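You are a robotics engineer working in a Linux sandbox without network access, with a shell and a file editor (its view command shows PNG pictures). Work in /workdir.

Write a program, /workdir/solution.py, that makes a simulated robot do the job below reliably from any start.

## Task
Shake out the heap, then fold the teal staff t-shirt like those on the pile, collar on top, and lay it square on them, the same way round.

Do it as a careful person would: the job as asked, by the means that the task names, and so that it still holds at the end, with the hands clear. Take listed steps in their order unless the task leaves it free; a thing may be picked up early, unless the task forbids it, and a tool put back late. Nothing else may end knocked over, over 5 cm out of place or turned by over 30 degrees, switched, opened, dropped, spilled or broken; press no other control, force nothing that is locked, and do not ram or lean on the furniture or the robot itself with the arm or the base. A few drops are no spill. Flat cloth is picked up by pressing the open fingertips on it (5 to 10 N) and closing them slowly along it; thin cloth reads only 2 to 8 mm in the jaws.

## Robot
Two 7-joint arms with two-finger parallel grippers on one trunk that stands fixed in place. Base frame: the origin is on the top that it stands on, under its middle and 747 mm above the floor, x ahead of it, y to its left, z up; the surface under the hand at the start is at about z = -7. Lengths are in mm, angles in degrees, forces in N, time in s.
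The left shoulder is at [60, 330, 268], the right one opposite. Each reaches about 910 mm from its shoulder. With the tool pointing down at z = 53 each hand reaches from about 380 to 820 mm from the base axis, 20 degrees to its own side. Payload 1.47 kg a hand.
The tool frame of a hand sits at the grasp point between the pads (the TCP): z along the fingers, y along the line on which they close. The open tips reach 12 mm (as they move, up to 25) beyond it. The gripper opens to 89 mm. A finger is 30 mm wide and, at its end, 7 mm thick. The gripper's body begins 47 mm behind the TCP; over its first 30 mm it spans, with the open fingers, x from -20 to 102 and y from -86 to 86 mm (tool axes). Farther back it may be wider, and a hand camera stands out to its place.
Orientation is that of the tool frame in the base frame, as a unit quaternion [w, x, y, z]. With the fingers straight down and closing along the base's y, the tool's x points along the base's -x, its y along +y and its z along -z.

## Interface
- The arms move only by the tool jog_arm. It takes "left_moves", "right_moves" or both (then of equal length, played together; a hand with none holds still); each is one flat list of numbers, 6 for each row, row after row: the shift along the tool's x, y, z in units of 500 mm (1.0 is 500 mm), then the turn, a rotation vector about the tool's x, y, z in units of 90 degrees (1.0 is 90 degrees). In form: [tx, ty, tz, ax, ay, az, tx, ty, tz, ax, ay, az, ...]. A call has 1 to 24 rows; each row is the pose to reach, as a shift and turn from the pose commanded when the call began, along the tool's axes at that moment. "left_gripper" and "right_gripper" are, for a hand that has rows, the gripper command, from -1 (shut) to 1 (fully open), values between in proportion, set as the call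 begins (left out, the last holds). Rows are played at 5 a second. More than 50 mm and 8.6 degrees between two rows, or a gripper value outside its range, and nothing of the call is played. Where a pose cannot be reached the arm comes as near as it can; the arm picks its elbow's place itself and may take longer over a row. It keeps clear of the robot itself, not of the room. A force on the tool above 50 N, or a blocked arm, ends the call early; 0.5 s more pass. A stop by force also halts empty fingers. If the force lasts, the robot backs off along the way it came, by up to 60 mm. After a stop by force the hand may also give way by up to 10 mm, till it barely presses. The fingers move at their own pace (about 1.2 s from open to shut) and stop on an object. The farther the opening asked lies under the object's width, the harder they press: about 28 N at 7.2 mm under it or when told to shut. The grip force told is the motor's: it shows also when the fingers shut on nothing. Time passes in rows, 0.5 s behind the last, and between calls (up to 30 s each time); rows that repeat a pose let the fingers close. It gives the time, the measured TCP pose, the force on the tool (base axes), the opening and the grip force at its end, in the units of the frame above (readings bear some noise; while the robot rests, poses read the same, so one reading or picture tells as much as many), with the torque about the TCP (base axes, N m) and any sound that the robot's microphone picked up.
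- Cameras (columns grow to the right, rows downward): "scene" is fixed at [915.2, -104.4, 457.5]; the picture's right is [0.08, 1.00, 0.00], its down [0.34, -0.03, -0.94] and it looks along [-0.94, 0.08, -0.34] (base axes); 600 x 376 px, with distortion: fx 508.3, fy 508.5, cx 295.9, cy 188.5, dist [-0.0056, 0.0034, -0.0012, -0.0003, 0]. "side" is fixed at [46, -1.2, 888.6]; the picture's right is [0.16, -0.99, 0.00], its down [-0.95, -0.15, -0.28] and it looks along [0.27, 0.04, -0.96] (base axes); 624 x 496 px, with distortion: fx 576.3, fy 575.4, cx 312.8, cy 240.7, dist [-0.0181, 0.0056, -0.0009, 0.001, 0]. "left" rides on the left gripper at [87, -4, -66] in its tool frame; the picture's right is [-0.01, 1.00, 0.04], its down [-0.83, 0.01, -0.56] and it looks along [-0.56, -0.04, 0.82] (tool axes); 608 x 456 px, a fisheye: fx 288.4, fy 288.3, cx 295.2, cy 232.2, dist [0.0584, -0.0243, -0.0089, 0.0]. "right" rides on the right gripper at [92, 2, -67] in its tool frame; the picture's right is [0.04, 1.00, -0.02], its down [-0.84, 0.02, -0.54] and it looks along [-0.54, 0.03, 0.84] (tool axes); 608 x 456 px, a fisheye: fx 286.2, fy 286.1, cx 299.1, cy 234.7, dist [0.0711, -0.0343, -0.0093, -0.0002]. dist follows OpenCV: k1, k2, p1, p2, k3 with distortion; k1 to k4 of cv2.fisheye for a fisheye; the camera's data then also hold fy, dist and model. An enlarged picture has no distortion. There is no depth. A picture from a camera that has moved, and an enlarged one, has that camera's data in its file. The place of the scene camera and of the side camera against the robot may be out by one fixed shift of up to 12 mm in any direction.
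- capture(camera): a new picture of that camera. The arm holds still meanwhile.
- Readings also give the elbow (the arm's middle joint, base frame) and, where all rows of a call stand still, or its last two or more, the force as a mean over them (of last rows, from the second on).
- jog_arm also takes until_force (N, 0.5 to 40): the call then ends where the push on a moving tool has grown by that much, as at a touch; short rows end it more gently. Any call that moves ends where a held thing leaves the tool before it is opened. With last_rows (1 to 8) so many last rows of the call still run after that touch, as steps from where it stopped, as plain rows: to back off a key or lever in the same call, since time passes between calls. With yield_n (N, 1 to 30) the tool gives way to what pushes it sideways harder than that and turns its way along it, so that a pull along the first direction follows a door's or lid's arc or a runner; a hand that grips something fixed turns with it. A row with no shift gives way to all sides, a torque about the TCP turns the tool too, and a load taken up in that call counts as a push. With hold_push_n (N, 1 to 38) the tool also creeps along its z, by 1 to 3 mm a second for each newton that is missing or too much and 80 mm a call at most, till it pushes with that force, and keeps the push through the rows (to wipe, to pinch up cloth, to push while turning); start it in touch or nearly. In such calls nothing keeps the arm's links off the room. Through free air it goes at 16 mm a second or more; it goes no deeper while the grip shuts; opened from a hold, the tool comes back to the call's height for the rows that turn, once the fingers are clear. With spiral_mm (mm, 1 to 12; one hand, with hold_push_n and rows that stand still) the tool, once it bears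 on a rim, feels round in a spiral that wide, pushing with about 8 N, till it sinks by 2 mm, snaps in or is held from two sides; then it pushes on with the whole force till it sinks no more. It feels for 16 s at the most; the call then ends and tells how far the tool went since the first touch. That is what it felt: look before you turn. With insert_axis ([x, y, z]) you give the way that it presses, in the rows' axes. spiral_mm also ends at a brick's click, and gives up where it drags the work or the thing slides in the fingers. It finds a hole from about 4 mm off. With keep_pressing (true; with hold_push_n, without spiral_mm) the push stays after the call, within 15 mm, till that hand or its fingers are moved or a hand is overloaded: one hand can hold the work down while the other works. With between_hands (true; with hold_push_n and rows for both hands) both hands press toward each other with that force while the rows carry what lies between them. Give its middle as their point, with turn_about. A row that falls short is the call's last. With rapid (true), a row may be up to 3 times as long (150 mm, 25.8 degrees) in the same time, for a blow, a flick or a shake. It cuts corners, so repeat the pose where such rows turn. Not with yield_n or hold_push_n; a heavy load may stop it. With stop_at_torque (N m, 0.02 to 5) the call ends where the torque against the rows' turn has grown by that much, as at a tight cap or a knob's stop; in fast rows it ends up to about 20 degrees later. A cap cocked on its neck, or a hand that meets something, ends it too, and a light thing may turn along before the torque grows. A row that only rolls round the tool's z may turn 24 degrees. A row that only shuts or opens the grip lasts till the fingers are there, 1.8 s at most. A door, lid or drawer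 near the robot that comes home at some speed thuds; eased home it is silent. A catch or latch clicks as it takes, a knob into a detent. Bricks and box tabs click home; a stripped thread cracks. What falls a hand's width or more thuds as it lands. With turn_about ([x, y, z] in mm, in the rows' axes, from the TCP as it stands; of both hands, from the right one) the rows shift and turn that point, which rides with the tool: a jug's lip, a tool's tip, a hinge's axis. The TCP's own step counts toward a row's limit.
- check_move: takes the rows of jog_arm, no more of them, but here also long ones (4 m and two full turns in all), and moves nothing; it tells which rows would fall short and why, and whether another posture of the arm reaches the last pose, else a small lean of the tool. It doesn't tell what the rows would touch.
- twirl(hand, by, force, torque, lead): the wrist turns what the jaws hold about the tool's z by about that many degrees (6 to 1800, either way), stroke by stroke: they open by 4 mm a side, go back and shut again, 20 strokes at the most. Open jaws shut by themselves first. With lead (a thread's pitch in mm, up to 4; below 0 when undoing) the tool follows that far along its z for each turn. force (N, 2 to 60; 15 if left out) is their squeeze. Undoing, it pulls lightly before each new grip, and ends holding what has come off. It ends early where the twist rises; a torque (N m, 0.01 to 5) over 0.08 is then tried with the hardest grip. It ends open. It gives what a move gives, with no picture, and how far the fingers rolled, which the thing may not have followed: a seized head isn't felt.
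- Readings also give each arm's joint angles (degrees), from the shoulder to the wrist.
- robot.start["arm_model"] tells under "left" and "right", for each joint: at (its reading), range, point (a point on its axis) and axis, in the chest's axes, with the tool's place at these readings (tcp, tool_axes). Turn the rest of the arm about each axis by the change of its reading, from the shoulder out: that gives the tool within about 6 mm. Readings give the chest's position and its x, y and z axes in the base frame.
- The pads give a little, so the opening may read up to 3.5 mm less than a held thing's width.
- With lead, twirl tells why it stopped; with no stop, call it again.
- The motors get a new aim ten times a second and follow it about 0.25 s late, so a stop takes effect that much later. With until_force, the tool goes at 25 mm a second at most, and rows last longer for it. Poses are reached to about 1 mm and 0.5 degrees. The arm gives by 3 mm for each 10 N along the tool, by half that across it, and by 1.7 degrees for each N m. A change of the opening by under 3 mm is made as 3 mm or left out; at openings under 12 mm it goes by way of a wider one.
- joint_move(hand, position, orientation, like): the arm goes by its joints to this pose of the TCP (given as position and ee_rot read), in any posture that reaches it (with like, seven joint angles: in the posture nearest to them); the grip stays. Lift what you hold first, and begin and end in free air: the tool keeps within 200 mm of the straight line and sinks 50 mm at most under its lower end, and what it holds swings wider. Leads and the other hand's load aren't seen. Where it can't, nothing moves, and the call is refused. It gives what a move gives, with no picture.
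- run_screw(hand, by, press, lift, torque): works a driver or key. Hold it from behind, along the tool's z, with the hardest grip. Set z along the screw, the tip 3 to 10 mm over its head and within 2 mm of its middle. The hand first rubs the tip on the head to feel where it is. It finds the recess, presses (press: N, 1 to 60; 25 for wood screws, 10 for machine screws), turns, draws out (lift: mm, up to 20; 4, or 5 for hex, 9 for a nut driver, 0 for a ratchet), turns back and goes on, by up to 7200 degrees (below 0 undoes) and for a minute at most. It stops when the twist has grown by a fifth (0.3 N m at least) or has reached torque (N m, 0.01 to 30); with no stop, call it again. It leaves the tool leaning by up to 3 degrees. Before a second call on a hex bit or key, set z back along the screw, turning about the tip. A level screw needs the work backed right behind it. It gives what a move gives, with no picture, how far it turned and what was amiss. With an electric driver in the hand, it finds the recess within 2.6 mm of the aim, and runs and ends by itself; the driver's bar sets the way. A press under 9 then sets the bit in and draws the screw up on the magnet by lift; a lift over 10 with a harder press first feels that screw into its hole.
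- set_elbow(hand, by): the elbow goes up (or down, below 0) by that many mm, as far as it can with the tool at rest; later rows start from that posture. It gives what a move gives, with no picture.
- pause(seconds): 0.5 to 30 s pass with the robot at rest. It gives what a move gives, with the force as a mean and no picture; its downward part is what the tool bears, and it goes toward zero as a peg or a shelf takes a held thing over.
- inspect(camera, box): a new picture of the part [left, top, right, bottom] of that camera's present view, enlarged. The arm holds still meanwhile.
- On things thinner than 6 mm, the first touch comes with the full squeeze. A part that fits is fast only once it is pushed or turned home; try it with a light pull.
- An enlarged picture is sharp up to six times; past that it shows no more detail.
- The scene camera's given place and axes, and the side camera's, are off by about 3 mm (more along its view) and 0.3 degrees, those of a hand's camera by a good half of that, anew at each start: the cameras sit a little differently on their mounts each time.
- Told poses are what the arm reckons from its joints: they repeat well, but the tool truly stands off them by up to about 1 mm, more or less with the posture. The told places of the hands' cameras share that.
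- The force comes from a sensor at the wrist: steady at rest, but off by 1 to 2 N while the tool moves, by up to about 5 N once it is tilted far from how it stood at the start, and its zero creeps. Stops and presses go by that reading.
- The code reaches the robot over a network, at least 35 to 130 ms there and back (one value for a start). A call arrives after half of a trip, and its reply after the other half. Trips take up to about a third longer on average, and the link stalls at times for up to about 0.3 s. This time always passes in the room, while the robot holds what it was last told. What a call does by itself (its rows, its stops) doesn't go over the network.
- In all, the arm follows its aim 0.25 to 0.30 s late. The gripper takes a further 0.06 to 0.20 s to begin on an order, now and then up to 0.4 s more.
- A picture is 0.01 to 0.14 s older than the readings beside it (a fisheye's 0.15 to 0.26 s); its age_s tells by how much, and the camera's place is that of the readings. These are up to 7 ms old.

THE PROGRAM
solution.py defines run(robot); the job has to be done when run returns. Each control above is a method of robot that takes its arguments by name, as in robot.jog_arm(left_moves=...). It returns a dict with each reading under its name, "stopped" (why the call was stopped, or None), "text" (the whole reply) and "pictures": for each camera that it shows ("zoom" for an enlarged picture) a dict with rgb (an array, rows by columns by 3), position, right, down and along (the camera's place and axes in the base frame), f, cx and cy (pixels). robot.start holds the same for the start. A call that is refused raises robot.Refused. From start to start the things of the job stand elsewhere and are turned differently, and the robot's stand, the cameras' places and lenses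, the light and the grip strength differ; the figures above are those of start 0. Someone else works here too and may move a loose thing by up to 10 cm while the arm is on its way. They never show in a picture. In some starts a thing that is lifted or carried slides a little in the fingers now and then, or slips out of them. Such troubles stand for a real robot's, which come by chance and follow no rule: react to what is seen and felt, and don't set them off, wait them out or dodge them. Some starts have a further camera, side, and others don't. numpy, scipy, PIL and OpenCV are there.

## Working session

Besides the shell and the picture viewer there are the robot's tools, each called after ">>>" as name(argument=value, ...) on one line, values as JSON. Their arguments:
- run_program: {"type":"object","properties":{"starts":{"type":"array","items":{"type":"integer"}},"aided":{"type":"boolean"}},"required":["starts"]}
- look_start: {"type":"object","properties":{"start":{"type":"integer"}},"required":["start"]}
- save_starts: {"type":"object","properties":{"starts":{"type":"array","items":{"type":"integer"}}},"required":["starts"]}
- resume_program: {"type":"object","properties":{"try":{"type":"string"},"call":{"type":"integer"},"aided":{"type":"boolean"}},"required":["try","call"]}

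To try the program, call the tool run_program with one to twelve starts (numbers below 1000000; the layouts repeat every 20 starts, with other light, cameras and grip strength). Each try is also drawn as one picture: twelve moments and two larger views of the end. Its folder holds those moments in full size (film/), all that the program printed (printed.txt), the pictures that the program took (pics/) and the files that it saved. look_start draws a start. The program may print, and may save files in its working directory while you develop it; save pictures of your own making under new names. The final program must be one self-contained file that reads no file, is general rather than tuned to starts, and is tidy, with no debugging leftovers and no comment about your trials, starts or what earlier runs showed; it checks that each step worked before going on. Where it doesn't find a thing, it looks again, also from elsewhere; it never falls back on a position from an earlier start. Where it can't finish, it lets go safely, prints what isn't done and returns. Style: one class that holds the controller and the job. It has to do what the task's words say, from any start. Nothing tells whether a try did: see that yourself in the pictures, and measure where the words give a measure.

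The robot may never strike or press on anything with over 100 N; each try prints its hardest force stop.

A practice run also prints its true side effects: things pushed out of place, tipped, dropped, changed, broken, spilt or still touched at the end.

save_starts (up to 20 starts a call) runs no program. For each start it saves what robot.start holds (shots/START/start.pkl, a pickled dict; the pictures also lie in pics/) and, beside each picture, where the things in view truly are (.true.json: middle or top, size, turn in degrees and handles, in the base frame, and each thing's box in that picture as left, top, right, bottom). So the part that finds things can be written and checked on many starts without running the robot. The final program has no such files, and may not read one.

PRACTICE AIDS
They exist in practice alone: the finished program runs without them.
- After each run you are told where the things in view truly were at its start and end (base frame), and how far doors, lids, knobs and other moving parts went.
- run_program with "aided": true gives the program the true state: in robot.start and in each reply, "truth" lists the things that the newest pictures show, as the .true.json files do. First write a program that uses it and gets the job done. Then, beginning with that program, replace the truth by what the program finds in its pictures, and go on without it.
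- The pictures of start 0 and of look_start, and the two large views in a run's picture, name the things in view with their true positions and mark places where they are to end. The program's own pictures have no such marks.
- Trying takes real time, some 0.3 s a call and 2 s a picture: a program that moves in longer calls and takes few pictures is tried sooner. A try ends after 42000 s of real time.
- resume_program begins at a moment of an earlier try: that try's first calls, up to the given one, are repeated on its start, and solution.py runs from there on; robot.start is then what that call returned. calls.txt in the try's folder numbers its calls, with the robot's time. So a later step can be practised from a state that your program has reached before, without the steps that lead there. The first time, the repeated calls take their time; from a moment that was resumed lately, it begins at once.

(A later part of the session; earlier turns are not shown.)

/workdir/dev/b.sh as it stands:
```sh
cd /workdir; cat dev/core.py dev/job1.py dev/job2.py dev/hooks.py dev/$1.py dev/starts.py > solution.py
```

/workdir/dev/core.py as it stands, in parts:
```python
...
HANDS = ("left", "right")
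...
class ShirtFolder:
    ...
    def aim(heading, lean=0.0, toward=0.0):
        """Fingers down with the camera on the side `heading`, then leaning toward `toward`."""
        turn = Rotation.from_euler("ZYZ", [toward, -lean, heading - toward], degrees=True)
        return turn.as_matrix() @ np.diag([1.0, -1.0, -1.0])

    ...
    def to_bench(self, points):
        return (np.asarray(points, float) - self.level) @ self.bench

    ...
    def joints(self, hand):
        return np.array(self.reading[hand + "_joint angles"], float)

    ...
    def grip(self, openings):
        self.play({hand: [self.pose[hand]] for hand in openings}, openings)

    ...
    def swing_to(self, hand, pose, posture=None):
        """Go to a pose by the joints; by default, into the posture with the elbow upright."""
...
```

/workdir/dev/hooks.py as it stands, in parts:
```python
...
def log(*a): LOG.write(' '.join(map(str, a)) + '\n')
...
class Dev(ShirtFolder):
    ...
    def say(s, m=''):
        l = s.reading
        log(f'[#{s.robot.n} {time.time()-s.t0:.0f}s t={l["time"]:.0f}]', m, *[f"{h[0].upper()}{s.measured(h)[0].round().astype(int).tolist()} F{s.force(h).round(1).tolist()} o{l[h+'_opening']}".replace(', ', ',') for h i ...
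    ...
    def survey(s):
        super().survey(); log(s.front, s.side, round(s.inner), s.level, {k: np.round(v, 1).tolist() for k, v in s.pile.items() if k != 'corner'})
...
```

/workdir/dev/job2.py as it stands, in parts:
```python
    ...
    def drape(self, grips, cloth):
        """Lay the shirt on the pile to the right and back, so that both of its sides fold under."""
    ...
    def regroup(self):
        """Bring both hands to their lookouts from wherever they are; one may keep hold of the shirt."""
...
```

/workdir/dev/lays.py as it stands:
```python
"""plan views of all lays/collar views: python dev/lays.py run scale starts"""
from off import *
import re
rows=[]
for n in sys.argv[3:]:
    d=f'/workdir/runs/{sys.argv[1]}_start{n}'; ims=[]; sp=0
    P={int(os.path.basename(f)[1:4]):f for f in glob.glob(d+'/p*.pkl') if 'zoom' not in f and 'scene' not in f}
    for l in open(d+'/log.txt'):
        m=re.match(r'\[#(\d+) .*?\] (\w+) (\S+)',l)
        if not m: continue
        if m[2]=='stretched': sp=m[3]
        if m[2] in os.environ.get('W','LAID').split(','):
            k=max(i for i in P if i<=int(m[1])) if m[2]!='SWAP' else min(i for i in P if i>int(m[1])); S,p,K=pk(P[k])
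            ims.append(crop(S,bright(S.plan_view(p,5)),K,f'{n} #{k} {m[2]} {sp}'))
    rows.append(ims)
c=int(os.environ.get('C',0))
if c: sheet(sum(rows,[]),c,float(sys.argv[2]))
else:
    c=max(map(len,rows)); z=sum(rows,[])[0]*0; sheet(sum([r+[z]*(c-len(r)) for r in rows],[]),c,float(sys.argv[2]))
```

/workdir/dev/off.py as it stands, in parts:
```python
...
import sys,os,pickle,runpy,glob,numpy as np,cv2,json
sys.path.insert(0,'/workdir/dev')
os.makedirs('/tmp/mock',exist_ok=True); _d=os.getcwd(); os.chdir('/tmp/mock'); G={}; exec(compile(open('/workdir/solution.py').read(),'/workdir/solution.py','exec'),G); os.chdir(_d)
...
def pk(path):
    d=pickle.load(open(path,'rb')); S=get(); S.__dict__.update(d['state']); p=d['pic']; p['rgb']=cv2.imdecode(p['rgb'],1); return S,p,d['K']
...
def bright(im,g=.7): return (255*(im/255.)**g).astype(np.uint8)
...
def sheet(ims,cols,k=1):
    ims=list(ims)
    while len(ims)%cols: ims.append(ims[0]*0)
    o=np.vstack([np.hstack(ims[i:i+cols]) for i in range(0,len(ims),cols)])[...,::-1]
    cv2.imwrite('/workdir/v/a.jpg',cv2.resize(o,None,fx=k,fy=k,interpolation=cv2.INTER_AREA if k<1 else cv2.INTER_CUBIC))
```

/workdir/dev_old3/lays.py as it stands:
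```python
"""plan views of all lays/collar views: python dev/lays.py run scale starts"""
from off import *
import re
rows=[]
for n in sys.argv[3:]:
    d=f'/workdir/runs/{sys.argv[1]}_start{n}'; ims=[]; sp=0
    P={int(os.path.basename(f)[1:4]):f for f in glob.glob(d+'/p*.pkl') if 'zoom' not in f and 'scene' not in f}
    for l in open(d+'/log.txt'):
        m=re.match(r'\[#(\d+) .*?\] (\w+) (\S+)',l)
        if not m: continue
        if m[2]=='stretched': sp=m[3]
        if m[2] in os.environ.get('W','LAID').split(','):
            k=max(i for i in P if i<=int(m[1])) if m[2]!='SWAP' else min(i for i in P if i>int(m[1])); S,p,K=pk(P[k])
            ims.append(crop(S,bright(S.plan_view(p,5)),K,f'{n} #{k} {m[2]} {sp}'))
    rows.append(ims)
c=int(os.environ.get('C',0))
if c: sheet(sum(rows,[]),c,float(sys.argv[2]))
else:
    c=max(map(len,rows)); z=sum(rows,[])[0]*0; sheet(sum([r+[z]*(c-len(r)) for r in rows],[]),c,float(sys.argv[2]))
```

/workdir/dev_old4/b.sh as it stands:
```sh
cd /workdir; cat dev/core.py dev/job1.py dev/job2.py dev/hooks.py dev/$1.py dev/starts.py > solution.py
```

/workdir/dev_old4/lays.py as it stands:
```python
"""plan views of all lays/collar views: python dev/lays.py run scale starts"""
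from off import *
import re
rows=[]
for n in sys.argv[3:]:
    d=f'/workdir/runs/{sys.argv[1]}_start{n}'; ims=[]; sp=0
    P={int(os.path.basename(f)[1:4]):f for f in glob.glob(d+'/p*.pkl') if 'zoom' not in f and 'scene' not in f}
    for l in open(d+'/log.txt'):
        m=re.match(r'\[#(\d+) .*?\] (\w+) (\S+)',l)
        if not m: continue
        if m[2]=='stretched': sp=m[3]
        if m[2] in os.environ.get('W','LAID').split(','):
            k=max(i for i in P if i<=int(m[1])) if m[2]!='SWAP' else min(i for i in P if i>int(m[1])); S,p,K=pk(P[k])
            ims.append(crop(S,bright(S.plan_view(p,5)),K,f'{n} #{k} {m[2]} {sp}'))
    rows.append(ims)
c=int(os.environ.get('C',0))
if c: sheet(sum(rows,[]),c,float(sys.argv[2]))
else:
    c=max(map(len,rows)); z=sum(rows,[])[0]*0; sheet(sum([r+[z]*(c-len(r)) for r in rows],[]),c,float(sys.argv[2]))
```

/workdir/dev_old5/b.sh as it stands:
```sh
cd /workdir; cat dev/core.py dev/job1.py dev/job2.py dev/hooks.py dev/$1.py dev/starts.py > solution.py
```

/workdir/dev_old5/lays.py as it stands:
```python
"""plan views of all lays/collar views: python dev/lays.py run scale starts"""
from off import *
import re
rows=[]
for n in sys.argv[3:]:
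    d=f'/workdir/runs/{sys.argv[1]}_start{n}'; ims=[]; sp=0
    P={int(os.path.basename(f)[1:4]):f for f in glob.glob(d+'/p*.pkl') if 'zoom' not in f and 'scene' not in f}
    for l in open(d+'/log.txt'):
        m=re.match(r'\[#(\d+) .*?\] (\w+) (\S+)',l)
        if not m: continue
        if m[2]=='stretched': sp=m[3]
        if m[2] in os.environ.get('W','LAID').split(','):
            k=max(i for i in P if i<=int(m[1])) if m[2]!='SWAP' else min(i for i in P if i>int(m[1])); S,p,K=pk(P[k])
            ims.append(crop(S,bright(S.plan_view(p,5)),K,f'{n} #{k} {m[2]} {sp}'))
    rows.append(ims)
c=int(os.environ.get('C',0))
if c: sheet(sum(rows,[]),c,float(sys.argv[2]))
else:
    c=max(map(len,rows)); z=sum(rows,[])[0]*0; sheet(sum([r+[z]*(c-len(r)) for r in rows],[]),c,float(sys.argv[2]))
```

View /workdir/v/a.jpg

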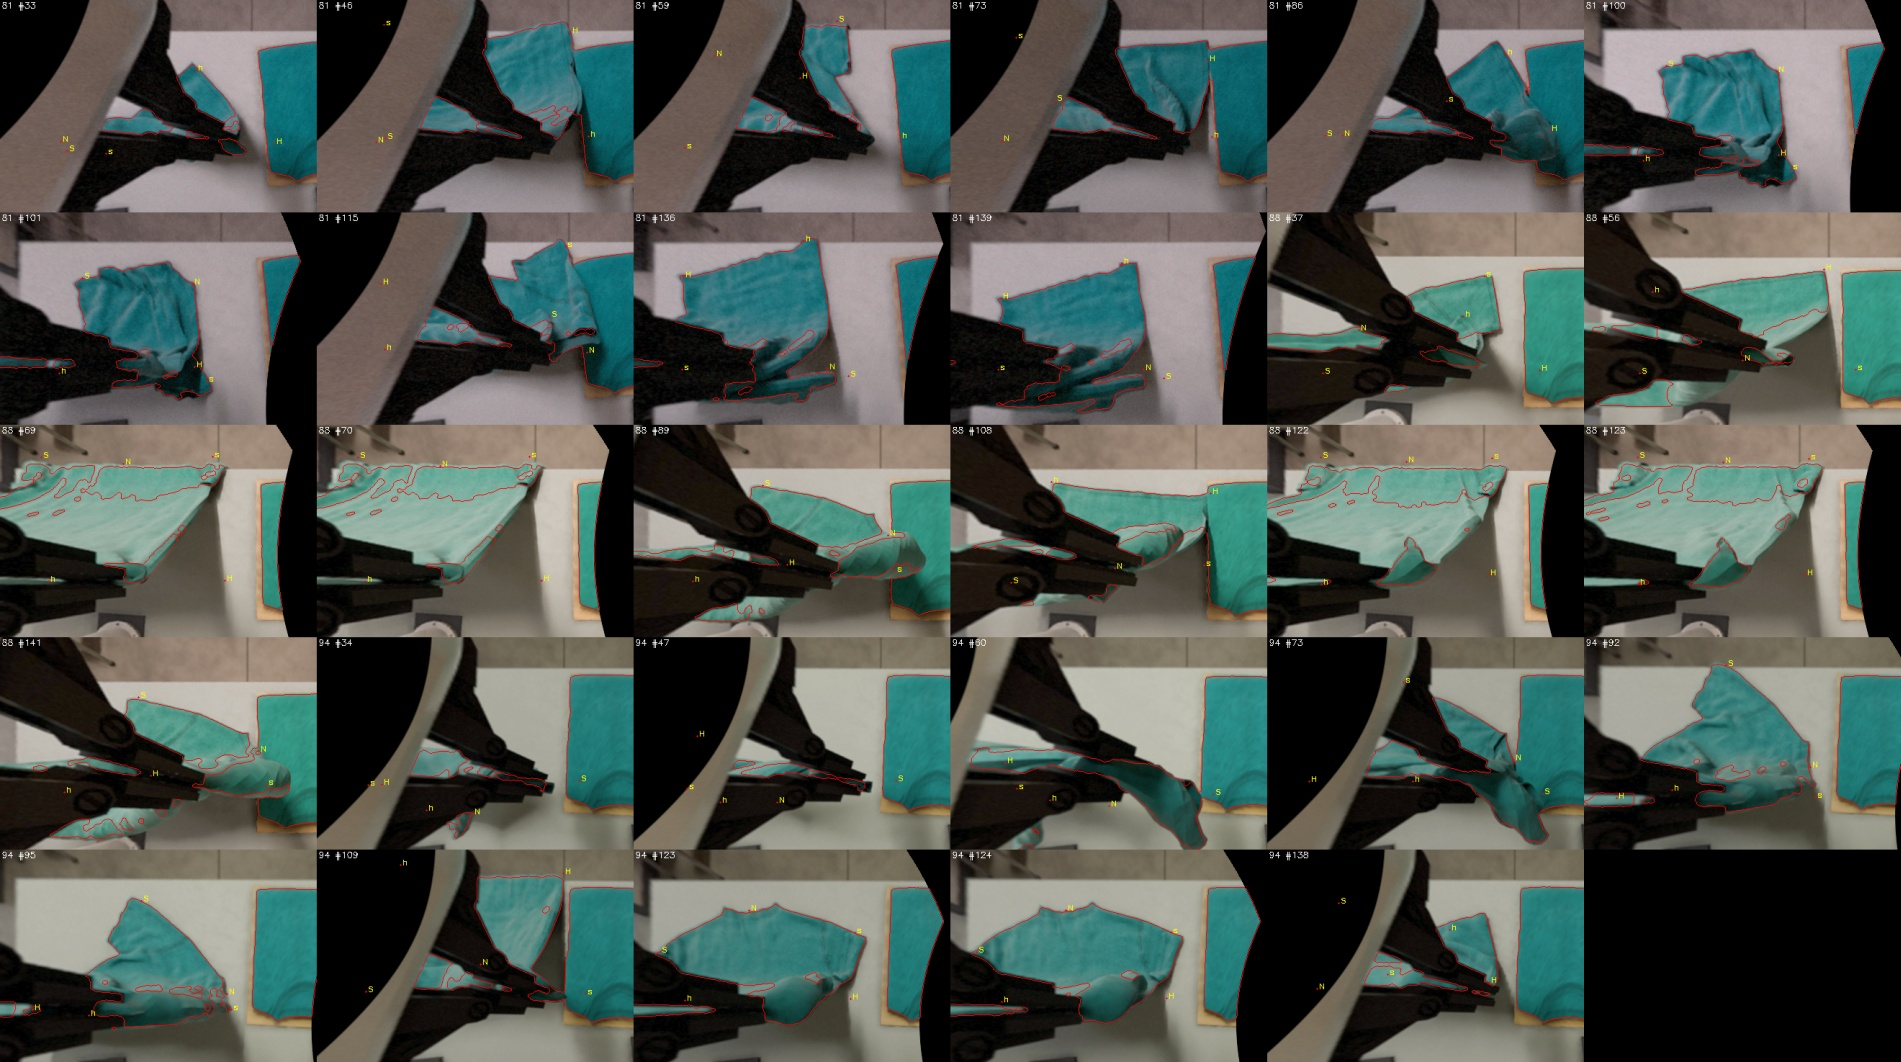

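```bash
cd /workdir && grep -B7 -A1 TROUBLE runs/016_start{80,89,92,97}/log.txt | cut -d/ -f3- | cut -c9-330; cd dev; W=HALVED,TURNED,SWAP C=5 python lays.py 016 0.88 80 83 89 97 98
```

```text
   seam 4.09 [602.  77.   4.]
   seam 4.3 [602.  92.   4.]
[#93 3417s t=175] SWAP x L[246,288,439] F[0.4,-2.3,-1.2] o2.7 R[245,-183,438] F[-0.1,3.2,-0.2] o1.5
[#101 3724s t=198] pinched L[234,-89,27] F[-0.6,0.8,6.1] o4.2 R[550,-45,27] F[0.2,1.3,6.0] o6.8
   ff 28.1 14.9
   HHSSN [[563,-45,-1],[228,-92,17],[401,22,8],[384,284,12],[463,172,0]] 0.23 73
    [('attempt', 1221), ('attempt', 1120), ('spread', 926), ('shake_out', 1195), ('shake_out', 827), ('rehearse', 183)]
[#103 3872s t=207] TROUBLE the left arm has no room at [560. 264. 609.] L[510,268,709] F[0.1,-2.9,0.0] o3.4 R[509,-196,708] F[0.2,3.1,-0.2] o5.3
[#111 4149s t=223] hang 762 L[427,-34,914] F[3.1,-3.3,-2.1] o3.4 R[470,-363,259] F[-0.3,0.0,0.3] o88.9

   infeasible (26,)
   infeasible (26,)
   infeasible (26,)
   infeasible (26,)
   infeasible (26,)
   infeasible (26,)
    [('attempt', 1221), ('attempt', 1123), ('drape', 1064), ('carry', 681), ('move', 310), ('play', 235), ('g', 1156), ('call', 68), ('_answer', 54)]
[#99 3955s t=195] TROUBLE row 1 steps farther than a row can; nothing moved L[290,-516,370] F[1.0,-0.4,-0.7] o7.3 R[525,-521,382] F[-0.2,0.0,-0.6] o7.6
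[#107 4355s t=211] hang 426 L[424,-124,880] F[2.6,-1.1,-1.6] o6.5 R[470,-452,260] F[0.2,-0.5,-0.6] o88.8

[#120 5346s t=243] DRAWN 55 z401 [ -50. -177.] L[279,491,402] F[0.3,-0.2,0.2] o3.6 R[279,-81,402] F[0.2,0.5,-1.2] o3.6
   HHSSN [[544,-5,1],[511,466,1],[304,485,3],[248,-85,91],[234,226,5]] 0.52 105
[#124 5457s t=249] LAID True L[449,274,490] F[-0.1,-0.5,-0.3] o88.8 R[246,-68,111] F[0.0,0.2,-0.5] o3.6
[#128 5593s t=262] pinched L[486,440,26] F[0.2,-0.6,7.0] o3.2 R[517,25,29] F[-0.7,-0.5,6.4] o2.4
   ff 7.0 27.4
  STOP stopped in row 13 (left hand): the held thing left the tool; the commanded pose is now the measured one
    [('attempt', 1221), ('attempt', 1120), ('spread', 926), ('shake_out', 1195), ('shake_out', 823), ('carry', 681), ('move', 310), ('play', 242)]
[#129 5654s t=266] TROUBLE stopped in row 13 (left hand): the held thing left the tool; the commanded pose is now the measured one L[484,450,708] F[-0.8,-0.9,0.4] o0.4 R[483,45,706] F[-0.9,0.5,-1.6] o2.0
[#136 5902s t=280] hang 792 L[562,441,201] F[0.7,0.3,0.6] o88.8 R[398,192,840] F[-0.2,2.3,-4.3] o2.0

   seam 1.77 [593. 257.   4.]
   seam 1.96 [593. 272.   4.]
   seam 2.29 [593. 287.   4.]
[#157 6391s t=310] CLOTH 671 L[246,474,466] F[-0.9,-1.3,-0.8] o2.4 R[245,22,467] F[-0.3,1.1,-0.4] o2.7
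   HHSSN [[520,131,40],[538,422,20],[474,488,9],[490,-7,11],[588,269,0]] 0.4 48
[#162 6521s t=319] HALVED None L[452,252,491] F[-0.2,-0.3,-0.3] o88.3 R[452,-241,489] F[-0.6,0.2,0.3] o88.8
    [('attempt', 1221), ('attempt', 1122), ('take_crease', 1208), ('take_crease', 978)]
[#162 6521s t=319] TROUBLE the shirt didn't halve to the pile's length L[452,252,491] F[-0.2,-0.3,-0.3] o88.3 R[452,-241,489] F[-0.6,0.2,0.3] o88.8
[('run', 1227), ('job', 1230), ('run', 1129), ('attempt', 1220)]
```

View /workdir/v/a.jpg

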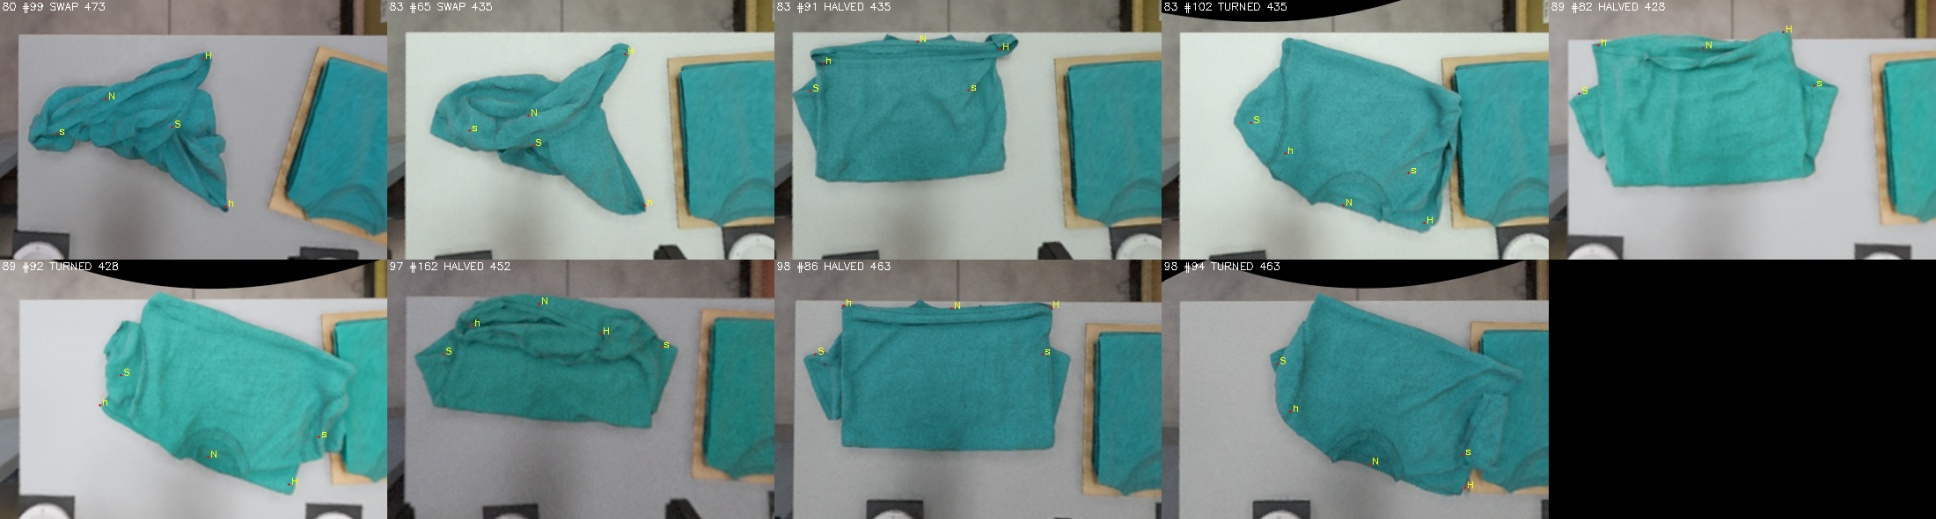

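```bash
cd /workdir/dev && tail -8 ../runs/016_start97/calls.txt | cut -c1-300; cat > /tmp/t.py <<'EOF'
import sys; sys.path.insert(0,'/workdir/dev')
from off import *
ims=[]
for f in ('016_start97/p156','016_start98/p080','016_start80/p092','016_start86/p117','016_start89/p075','016_start83/p085','015_start75/p059','015_start70/p11*right','016_start82/p093','016_start88/p069','016_start99/p123','016_start92/p080'):
    g=sorted(glob.glob(f'/workdir/runs/{f}*'))[-1]; S,p,K=pk(g); im=bright(p['rgb'],.5)[130:400,150:460].copy(); cv2.putText(im,f[9:],(2,12),0,.45,(255,255,0)); ims.append(im)
sheet(ims,4,1.5)
EOF
python /tmp/t.py
```

```text
155 309.9 s jog_arm
156 310.0 s capture
157 310.1 s inspect
158 313.4 s jog_arm
159 315.0 s jog_arm
160 316.1 s jog_arm
161 318.9 s jog_arm
162 319.0 s capture
```

View /workdir/v/a.jpg

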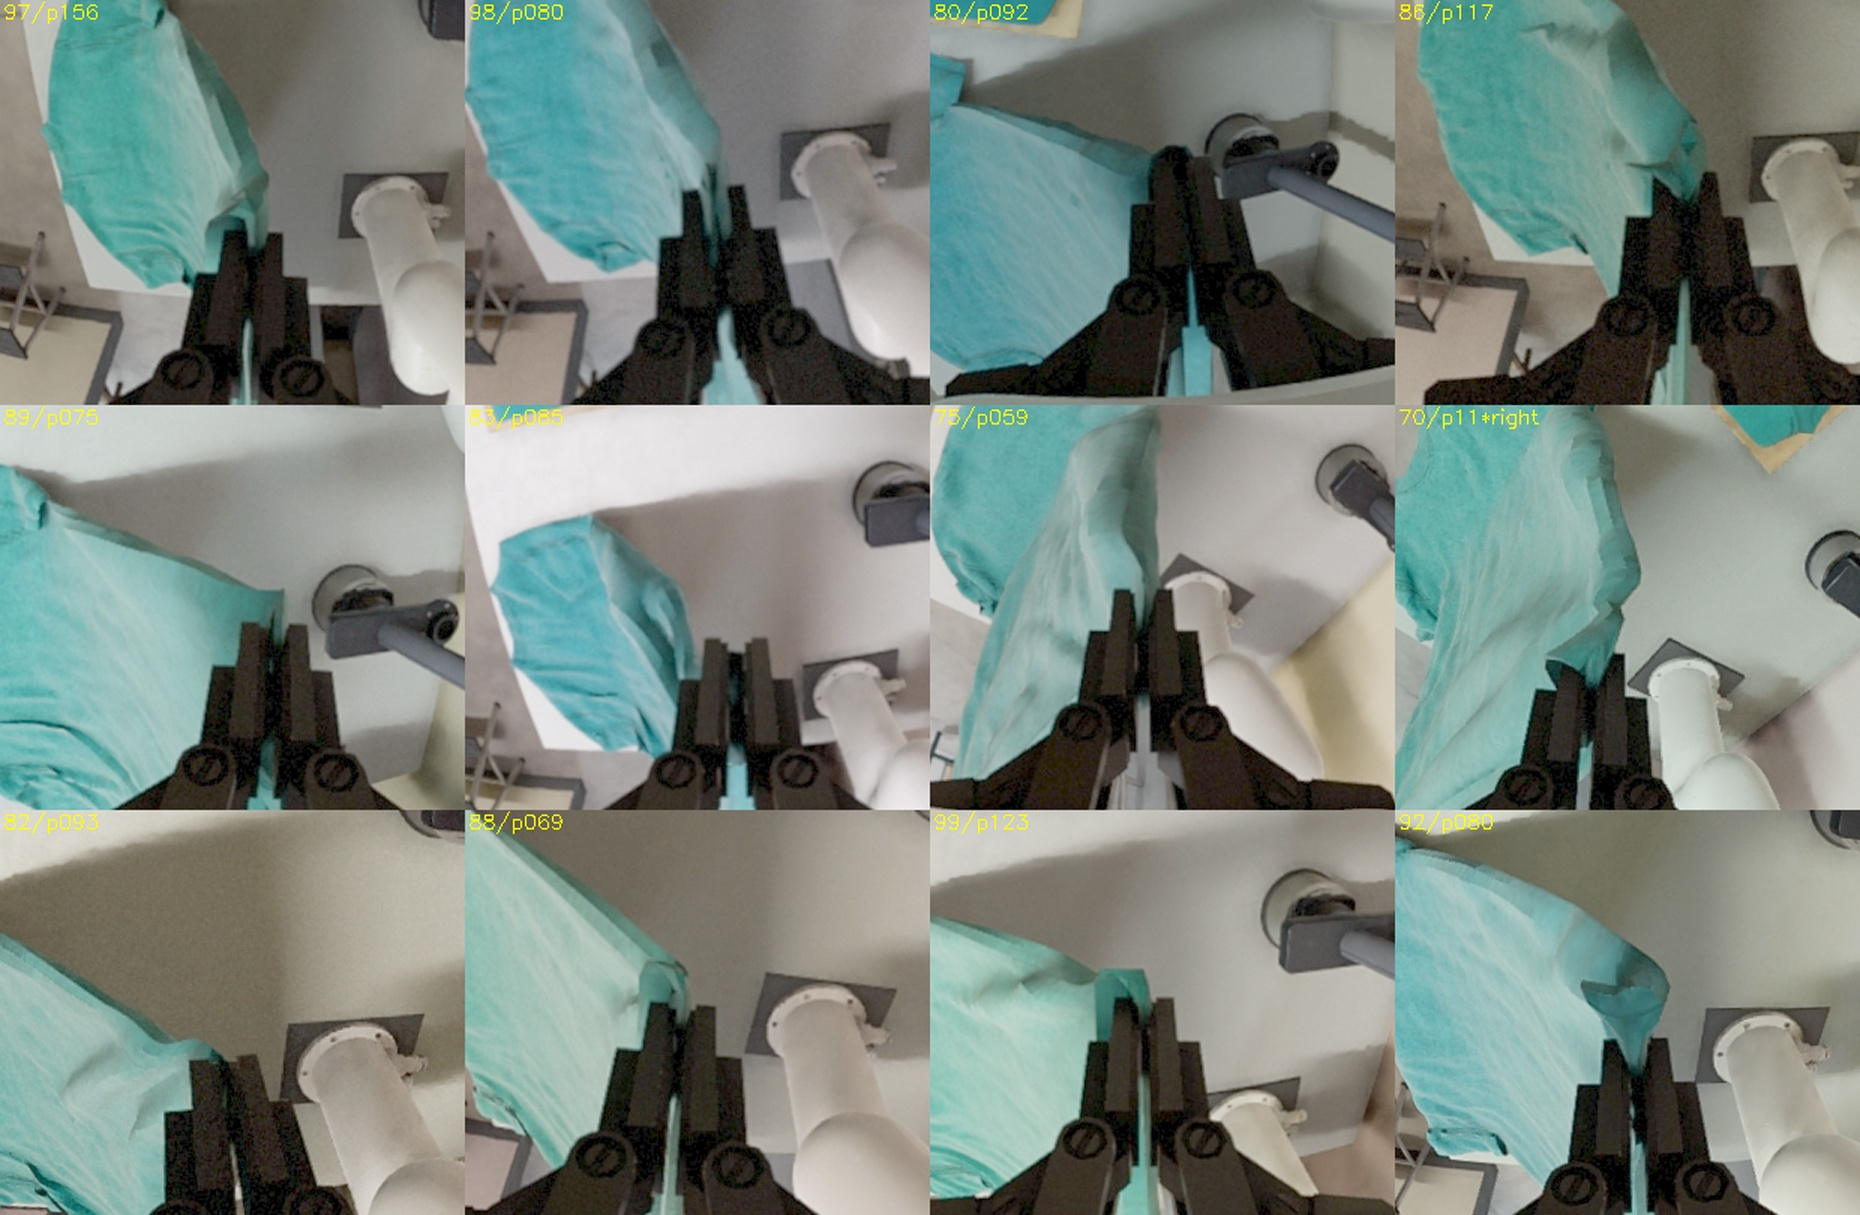

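```bash
cd /workdir/dev && sed -n 2p ../runs/016_start89/log.txt; grep -A12 TURNED ../runs/016_start89/log.txt | cut -c1-150; sed -n 92,104p ../runs/016_start89/calls.txt; ls ../runs/016_start89/ ../runs/016_start89/film | tr '\n' ' '; sh b.sh mk; Q=1 python mock.py 9 | tail -12
```

```text
600.0 390.0 -292 [ 0.  0. -1.] {'middle': [386.2, -460.4], 'angle': 5.0, 'length': 336.6, 'width': 265.9, 'fill': 0.9, 'height': 45.0}
[#95 3703s t=186] TURNED (138, 352) L[325,52,29] F[0.9,-0.8,5.7] o7.6 R[554,-20,29] F[-0.7,-0.6,5.9] o8.1
   infeasible (26,)
   infeasible (26,)
   infeasible (26,)
   infeasible (26,)
   infeasible (26,)
   infeasible (26,)
    [('attempt', 1221), ('attempt', 1123), ('drape', 1064), ('carry', 681), ('move', 310), ('play', 235), ('g', 1156), ('call', 68), ('_answer', 54)]
[#99 3955s t=195] TROUBLE row 1 steps farther than a row can; nothing moved L[290,-516,370] F[1.0,-0.4,-0.7] o7.3 R[525,-521,382] F[-0.2,0.0,-0.6] o7.
[#107 4355s t=211] hang 426 L[424,-124,880] F[2.6,-1.1,-1.6] o6.5 R[470,-452,260] F[0.2,-0.5,-0.6] o88.8
[#112 4589s t=223] pinched L[440,138,196] F[0.2,-0.5,-0.1] o5.9 R[358,-201,26] F[0.6,-0.6,4.8] o4.1
   ff 12.2 27.0
[#115 4816s t=233] stretched 458 L[499,187,710] F[0.3,-1.1,-0.6] o5.9 R[500,-271,708] F[0.4,1.1,-0.9] o4.1
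92 179.9 s capture
93 180.0 s inspect
94 183.0 s jog_arm
95 185.6 s jog_arm
96 190.5 s jog_arm
97 190.5 s capture
98 194.6 s jog_arm
99 196.3 s jog_arm
100 199.8 s jog_arm
101 201.0 s jog_arm
102 203.7 s joint_move
103 205.1 s jog_arm
104 208.2 s jog_arm
../runs/016_start89/: calls.txt film film.png log.txt p003_left.pkl p006_right.pkl p008_right.pkl p009_left.pkl p014_right.pkl p016_right.pkl p022_left.pkl p024_left.pkl p032_right.pkl p037_right.pkl p038_right.pkl p046_right.pkl p047_right.pkl p049_right.pkl p051_right.pkl p053_right.pkl p057_left.pkl p067_right.pkl p069_right.pkl p071_right.pkl p073_right.pkl p075_right.pkl p076_zoom.pkl p082_left.pkl p092_left.pkl p093_zoom.pkl p097_right.pkl p107_right.pkl p110_right.pkl p118_right.pkl p119_right.pkl p123_left.pkl p124_left.pkl p133_right.pkl p137_right.pkl p138_right.pkl p147_right.pkl p151_left.pkl p152_left.pkl pics printed.txt solution.py  ../runs/016_start89/film: 00_0s.png 01_19s.png 02_39s.png 03_59s.png 04_83s.png 05_105s.png 06_135s.png 07_161s.png 08_195s.png 09_230s.png 10_272s.png 11_311s.png 140 (11, 42, (13, 12)) ([582, 88, 48], [34, 50, -15, 73, 13, 79, -91]) ([458, -284, 93], [53, 20, -53, 123, 24, 67, -86])
141 (11, 42, (13, 12)) ([593, 122, 58], [32, 49, -16, 73, 12, 80, -94]) ([447, -318, 103], [53, 17, -57, 125, 20, 67, -88])
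142 (11, 42, (13, 12)) ([429, 40, 488], [58, 9, -23, 63, 4, 109, 37]) ([463, -447, 488], [42, -15, -47, 84, -10, 100, -9])
147 (11, 42, (13, 12)) ([325, 109, 26], [40, 2, -1, 155, 0, 23, 21]) ([552, 33, 26], [16, 45, 25, 91, -23, 49, 69])
148 (11, 42, (13, 12)) ([325, 109, 26], [40, 2, -1, 155, 0, 23, 21]) ([552, 33, 26], [16, 45, 25, 91, -23, 49, 69])
149 (5, 149, (17, 10)) ([270, -368, 535], [72, 15, 3, 79, 153, 9, -65]) ([500, -348, 559], [-25, -4, 12, 70, 18, 103, -21])
151 (2, 151, (12, 5)) ([275, -392, 145], [64, 45, 23, 88, 69, -14, 10]) ([508, -351, 152], [-16, 2, 24, 131, -38, 52, 22])
152 (2, 151, (12, 5)) ([263, -335, 83], [70, 41, 12, 99, 72, -7, 14]) ([494, -286, 82], [-2, 19, 29, 127, -59, 67, 54])
153 (2, 151, (12, 5)) ([263, -335, 83], [70, 41, 12, 99, 72, -7, 14]) ([494, -286, 82], [-2, 19, 29, 127, -59, 67, 54])
154 (2, 151, (12, 5)) ([250, -189, 294], [88, -9, -18, 135, 14, 12, 69]) ([463, -447, 488], [-19, -9, 2, 84, 2, 99, -19])
156 (2, 151, (12, 5)) ([448, 74, 488], [35, 1, 0, 73, -4, 101, 36]) ([463, -447, 488], [-19, -9, 2, 84, 2, 99, -19])
9 t 255 gap (2, 151, (12, 5)) j3 64 8 | [#156 6s t=255] DONE
```

View /workdir/runs/016_start89/film.png

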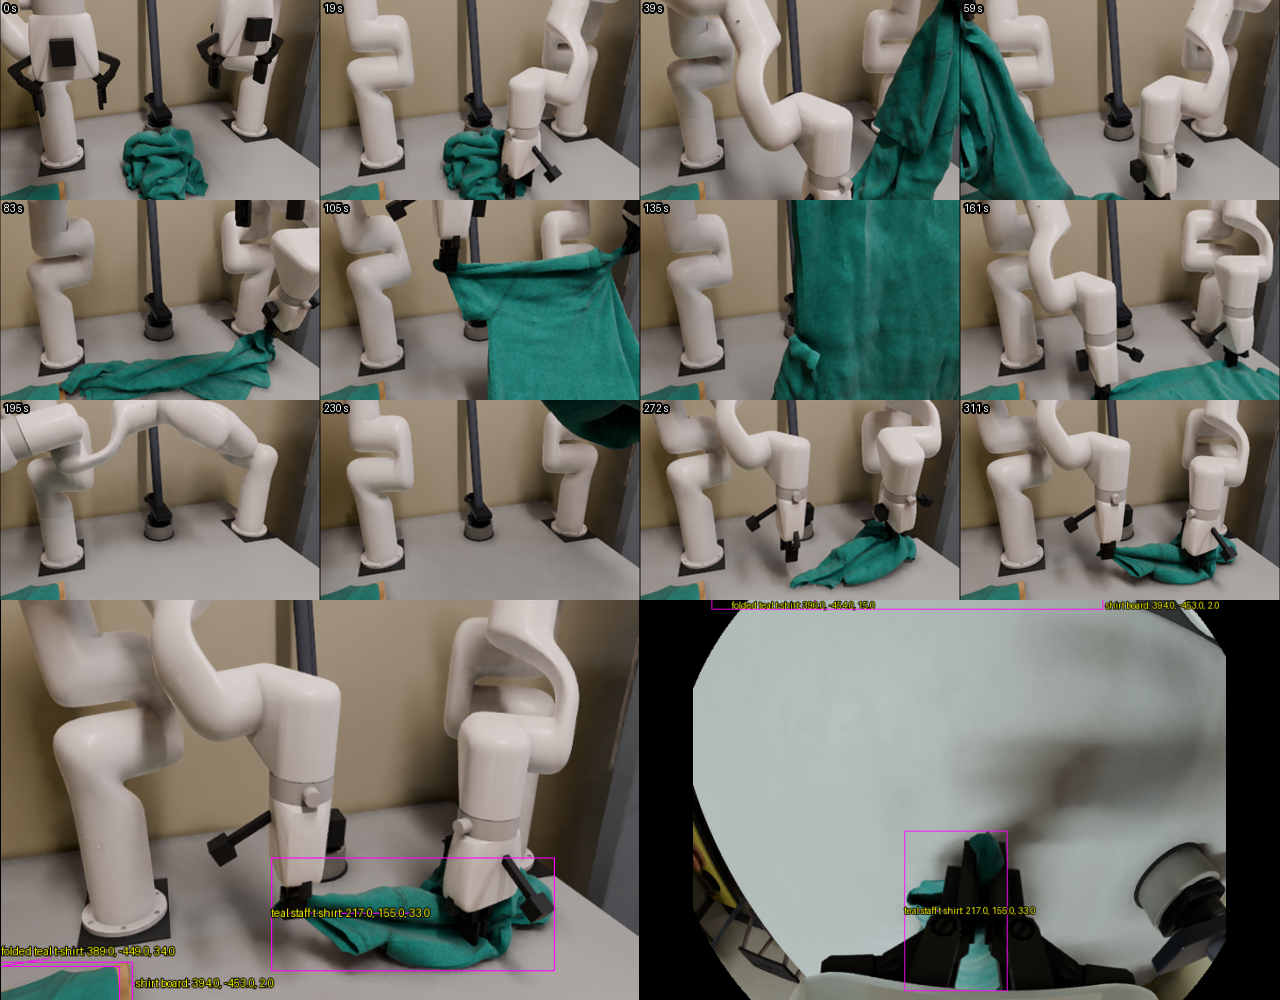

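```bash
cd /workdir/dev && cat e8.py e9.py; cat > e10.py <<'EOF'
class Job(Dev):
    def holds(s, h): return s.jaws[h] == 0
    def note(s, r):
        off = [round(float(np.linalg.norm(s.to_bench(r[h + '_position']) - s.pose[h][0]))) for h in HANDS]
        super().note(r)
        log('  t', round(r['time'], 1), off, s.joints('left'), s.joints('right'))
        if max(off) > 5: log(r['text'][:900]); s.say('SHORT x')
    def job(s):
        s.survey()
        for length, cloth in ((346, 352), (325, 362), (335, 340)):
            grips = {'left': 72 - length / 2, 'right': length / 2 - 35}
            for h, p in (('left', [325, s.inner + 344, 170]), ('right', [554, s.inner + 272, 170])): s.swing_to(h, (np.array(p, float), s.aim(-18)))
            s.grip(dict.fromkeys(HANDS, 0))
            try: s.drape(grips, cloth); s.say('OK x')
            except (Trouble, s.robot.Refused) as e: s.say(f'TROUBLE {e}'); s.jaws = dict.fromkeys(HANDS, 50); s.regroup()
EOF
sh b.sh e10; python mock.py 9 0
```

```text
    def job(s):
        s.survey(); P = s.pile; ax = s.axes(P['angle']); neck = P['middle'] - ax[0] * 163
        for hand, v in (('right', -170), ('left', 260)):
            p = neck + np.array([200, v]) @ ax
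            s.move({hand: s.easy(hand, np.r_[p, 520], 60 * OUTWARD[hand])}, step=80, grip={hand: 0})
            pic = s.capture(hand); s.enlarge(hand, pic, np.r_[neck + ax[0] * 40, 45], 115); s.enlarge(hand, pic, np.r_[neck + ax[0] * 285, 45], 115); s.say(hand)
def run(robot):
    s = Dev(robot)
    try: s.job()
    except Exception as e: log([(f.name, f.lineno) for f in traceback.extract_tb(e.__traceback__)]); s.say(repr(e))
class Job(Dev):
    fake = False
    def holds(s, h): return s.fake or super().holds(h)
    def play(s, *a, **k):
        r = super().play(*a, **k)
        if s.fake: s.say('mv'); log('   q', s.joints('left'), s.joints('right'), s.reading['text'][:0])
        return r
    def job(s):
        s.survey(); s.fake = True
        s.move({'left': s.easy('left', [325, s.inner + 340, 190], -20), 'right': s.easy('right', [548, s.inner + 260, 190], -20)}, grip={'left': 0, 'right': 0})
        log('ff', s.reading['left_finger_force'])
        s.drape({'left': 72 - 165, 'right': 165 - 35}, 232 + 131); s.fake = False
        try: s.check_fold()
        except Trouble as e: s.say(repr(e))
        r = s.take_from_pile(); s.say(f'PILEPINCH {r}')
        if r:
            s.move({'right': s.shifted('right', [0, 0, 50])}); s.shots('lifted'); s.move({'right': s.shifted('right', [0, 0, -48])}); s.let_go({'right': s.lookout('right')})
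        s.say('END')
9 t 63 gap (5, 15, (12, 6)) j3 109 31 | [#32 3s t=63] AssertionError(('joint_move', [448.0984714892591, 74.3593664315346, 488.0]))
0 t 89 gap (-6, 25, (12, 5)) j3 48 0 | [#41 2s t=89] OK x
```

>>> run_program(starts=[89,80], aided=true)

```text
start 89: the program ran to its end; ended at 107 s after 43 calls; force stops 0; side effects: none; picture: runs/017_start89/film.png
truly, at the start (base frame, mm): teal staff t-shirt middle [240.0, -63.0, 42.0], its own corners (two of the hem, then the upper outer ends) [[251.0, -156.0, 2.0], [222.0, -53.0, 0.0], [368.0, -139.0, 10.0], [183.0, -133.0, -1.0]], the middle of its top edge [268.0, 48.0, 3.0], 12% lying open; folded teal t-shirt middle [389.0, -449.0, 34.0]; folded teal t-shirt middle [396.0, -454.0, 15.0]; shirt board middle [394.0, -453.0, 2.0], turned 95.0 degrees
truly, at the end (base frame, mm): teal staff t-shirt middle [240.0, -63.0, 42.0], its own corners (two of the hem, then the upper outer ends) [[251.0, -156.0, 2.0], [222.0, -53.0, 0.0], [368.0, -139.0, 10.0], [183.0, -133.0, -1.0]], the middle of its top edge [268.0, 48.0, 3.0], 12% lying open

start 80: the program ran to its end; ended at 105 s after 41 calls; force stops 0; side effects: none; picture: runs/017_start80/film.png
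truly, at the start (base frame, mm): teal staff t-shirt middle [278.0, -43.0, 32.0], its own corners (two of the hem, then the upper outer ends) [[282.0, 49.0, -5.0], [319.0, -49.0, -5.0], [163.0, 23.0, 7.0], [355.0, 30.0, -6.0]], the middle of its top edge [271.0, -162.0, -2.0], 13% lying open; folded teal t-shirt middle [374.0, -372.0, 29.0]; folded teal t-shirt middle [379.0, -379.0, 11.0]; shirt board middle [378.0, -377.0, -3.0], turned 76.0 degrees
truly, at the end (base frame, mm): teal staff t-shirt middle [278.0, -43.0, 32.0], its own corners (two of the hem, then the upper outer ends) [[282.0, 49.0, -5.0], [319.0, -49.0, -5.0], [163.0, 23.0, 7.0], [355.0, 30.0, -6.0]], the middle of its top edge [271.0, -162.0, -2.0], 13% lying open
```

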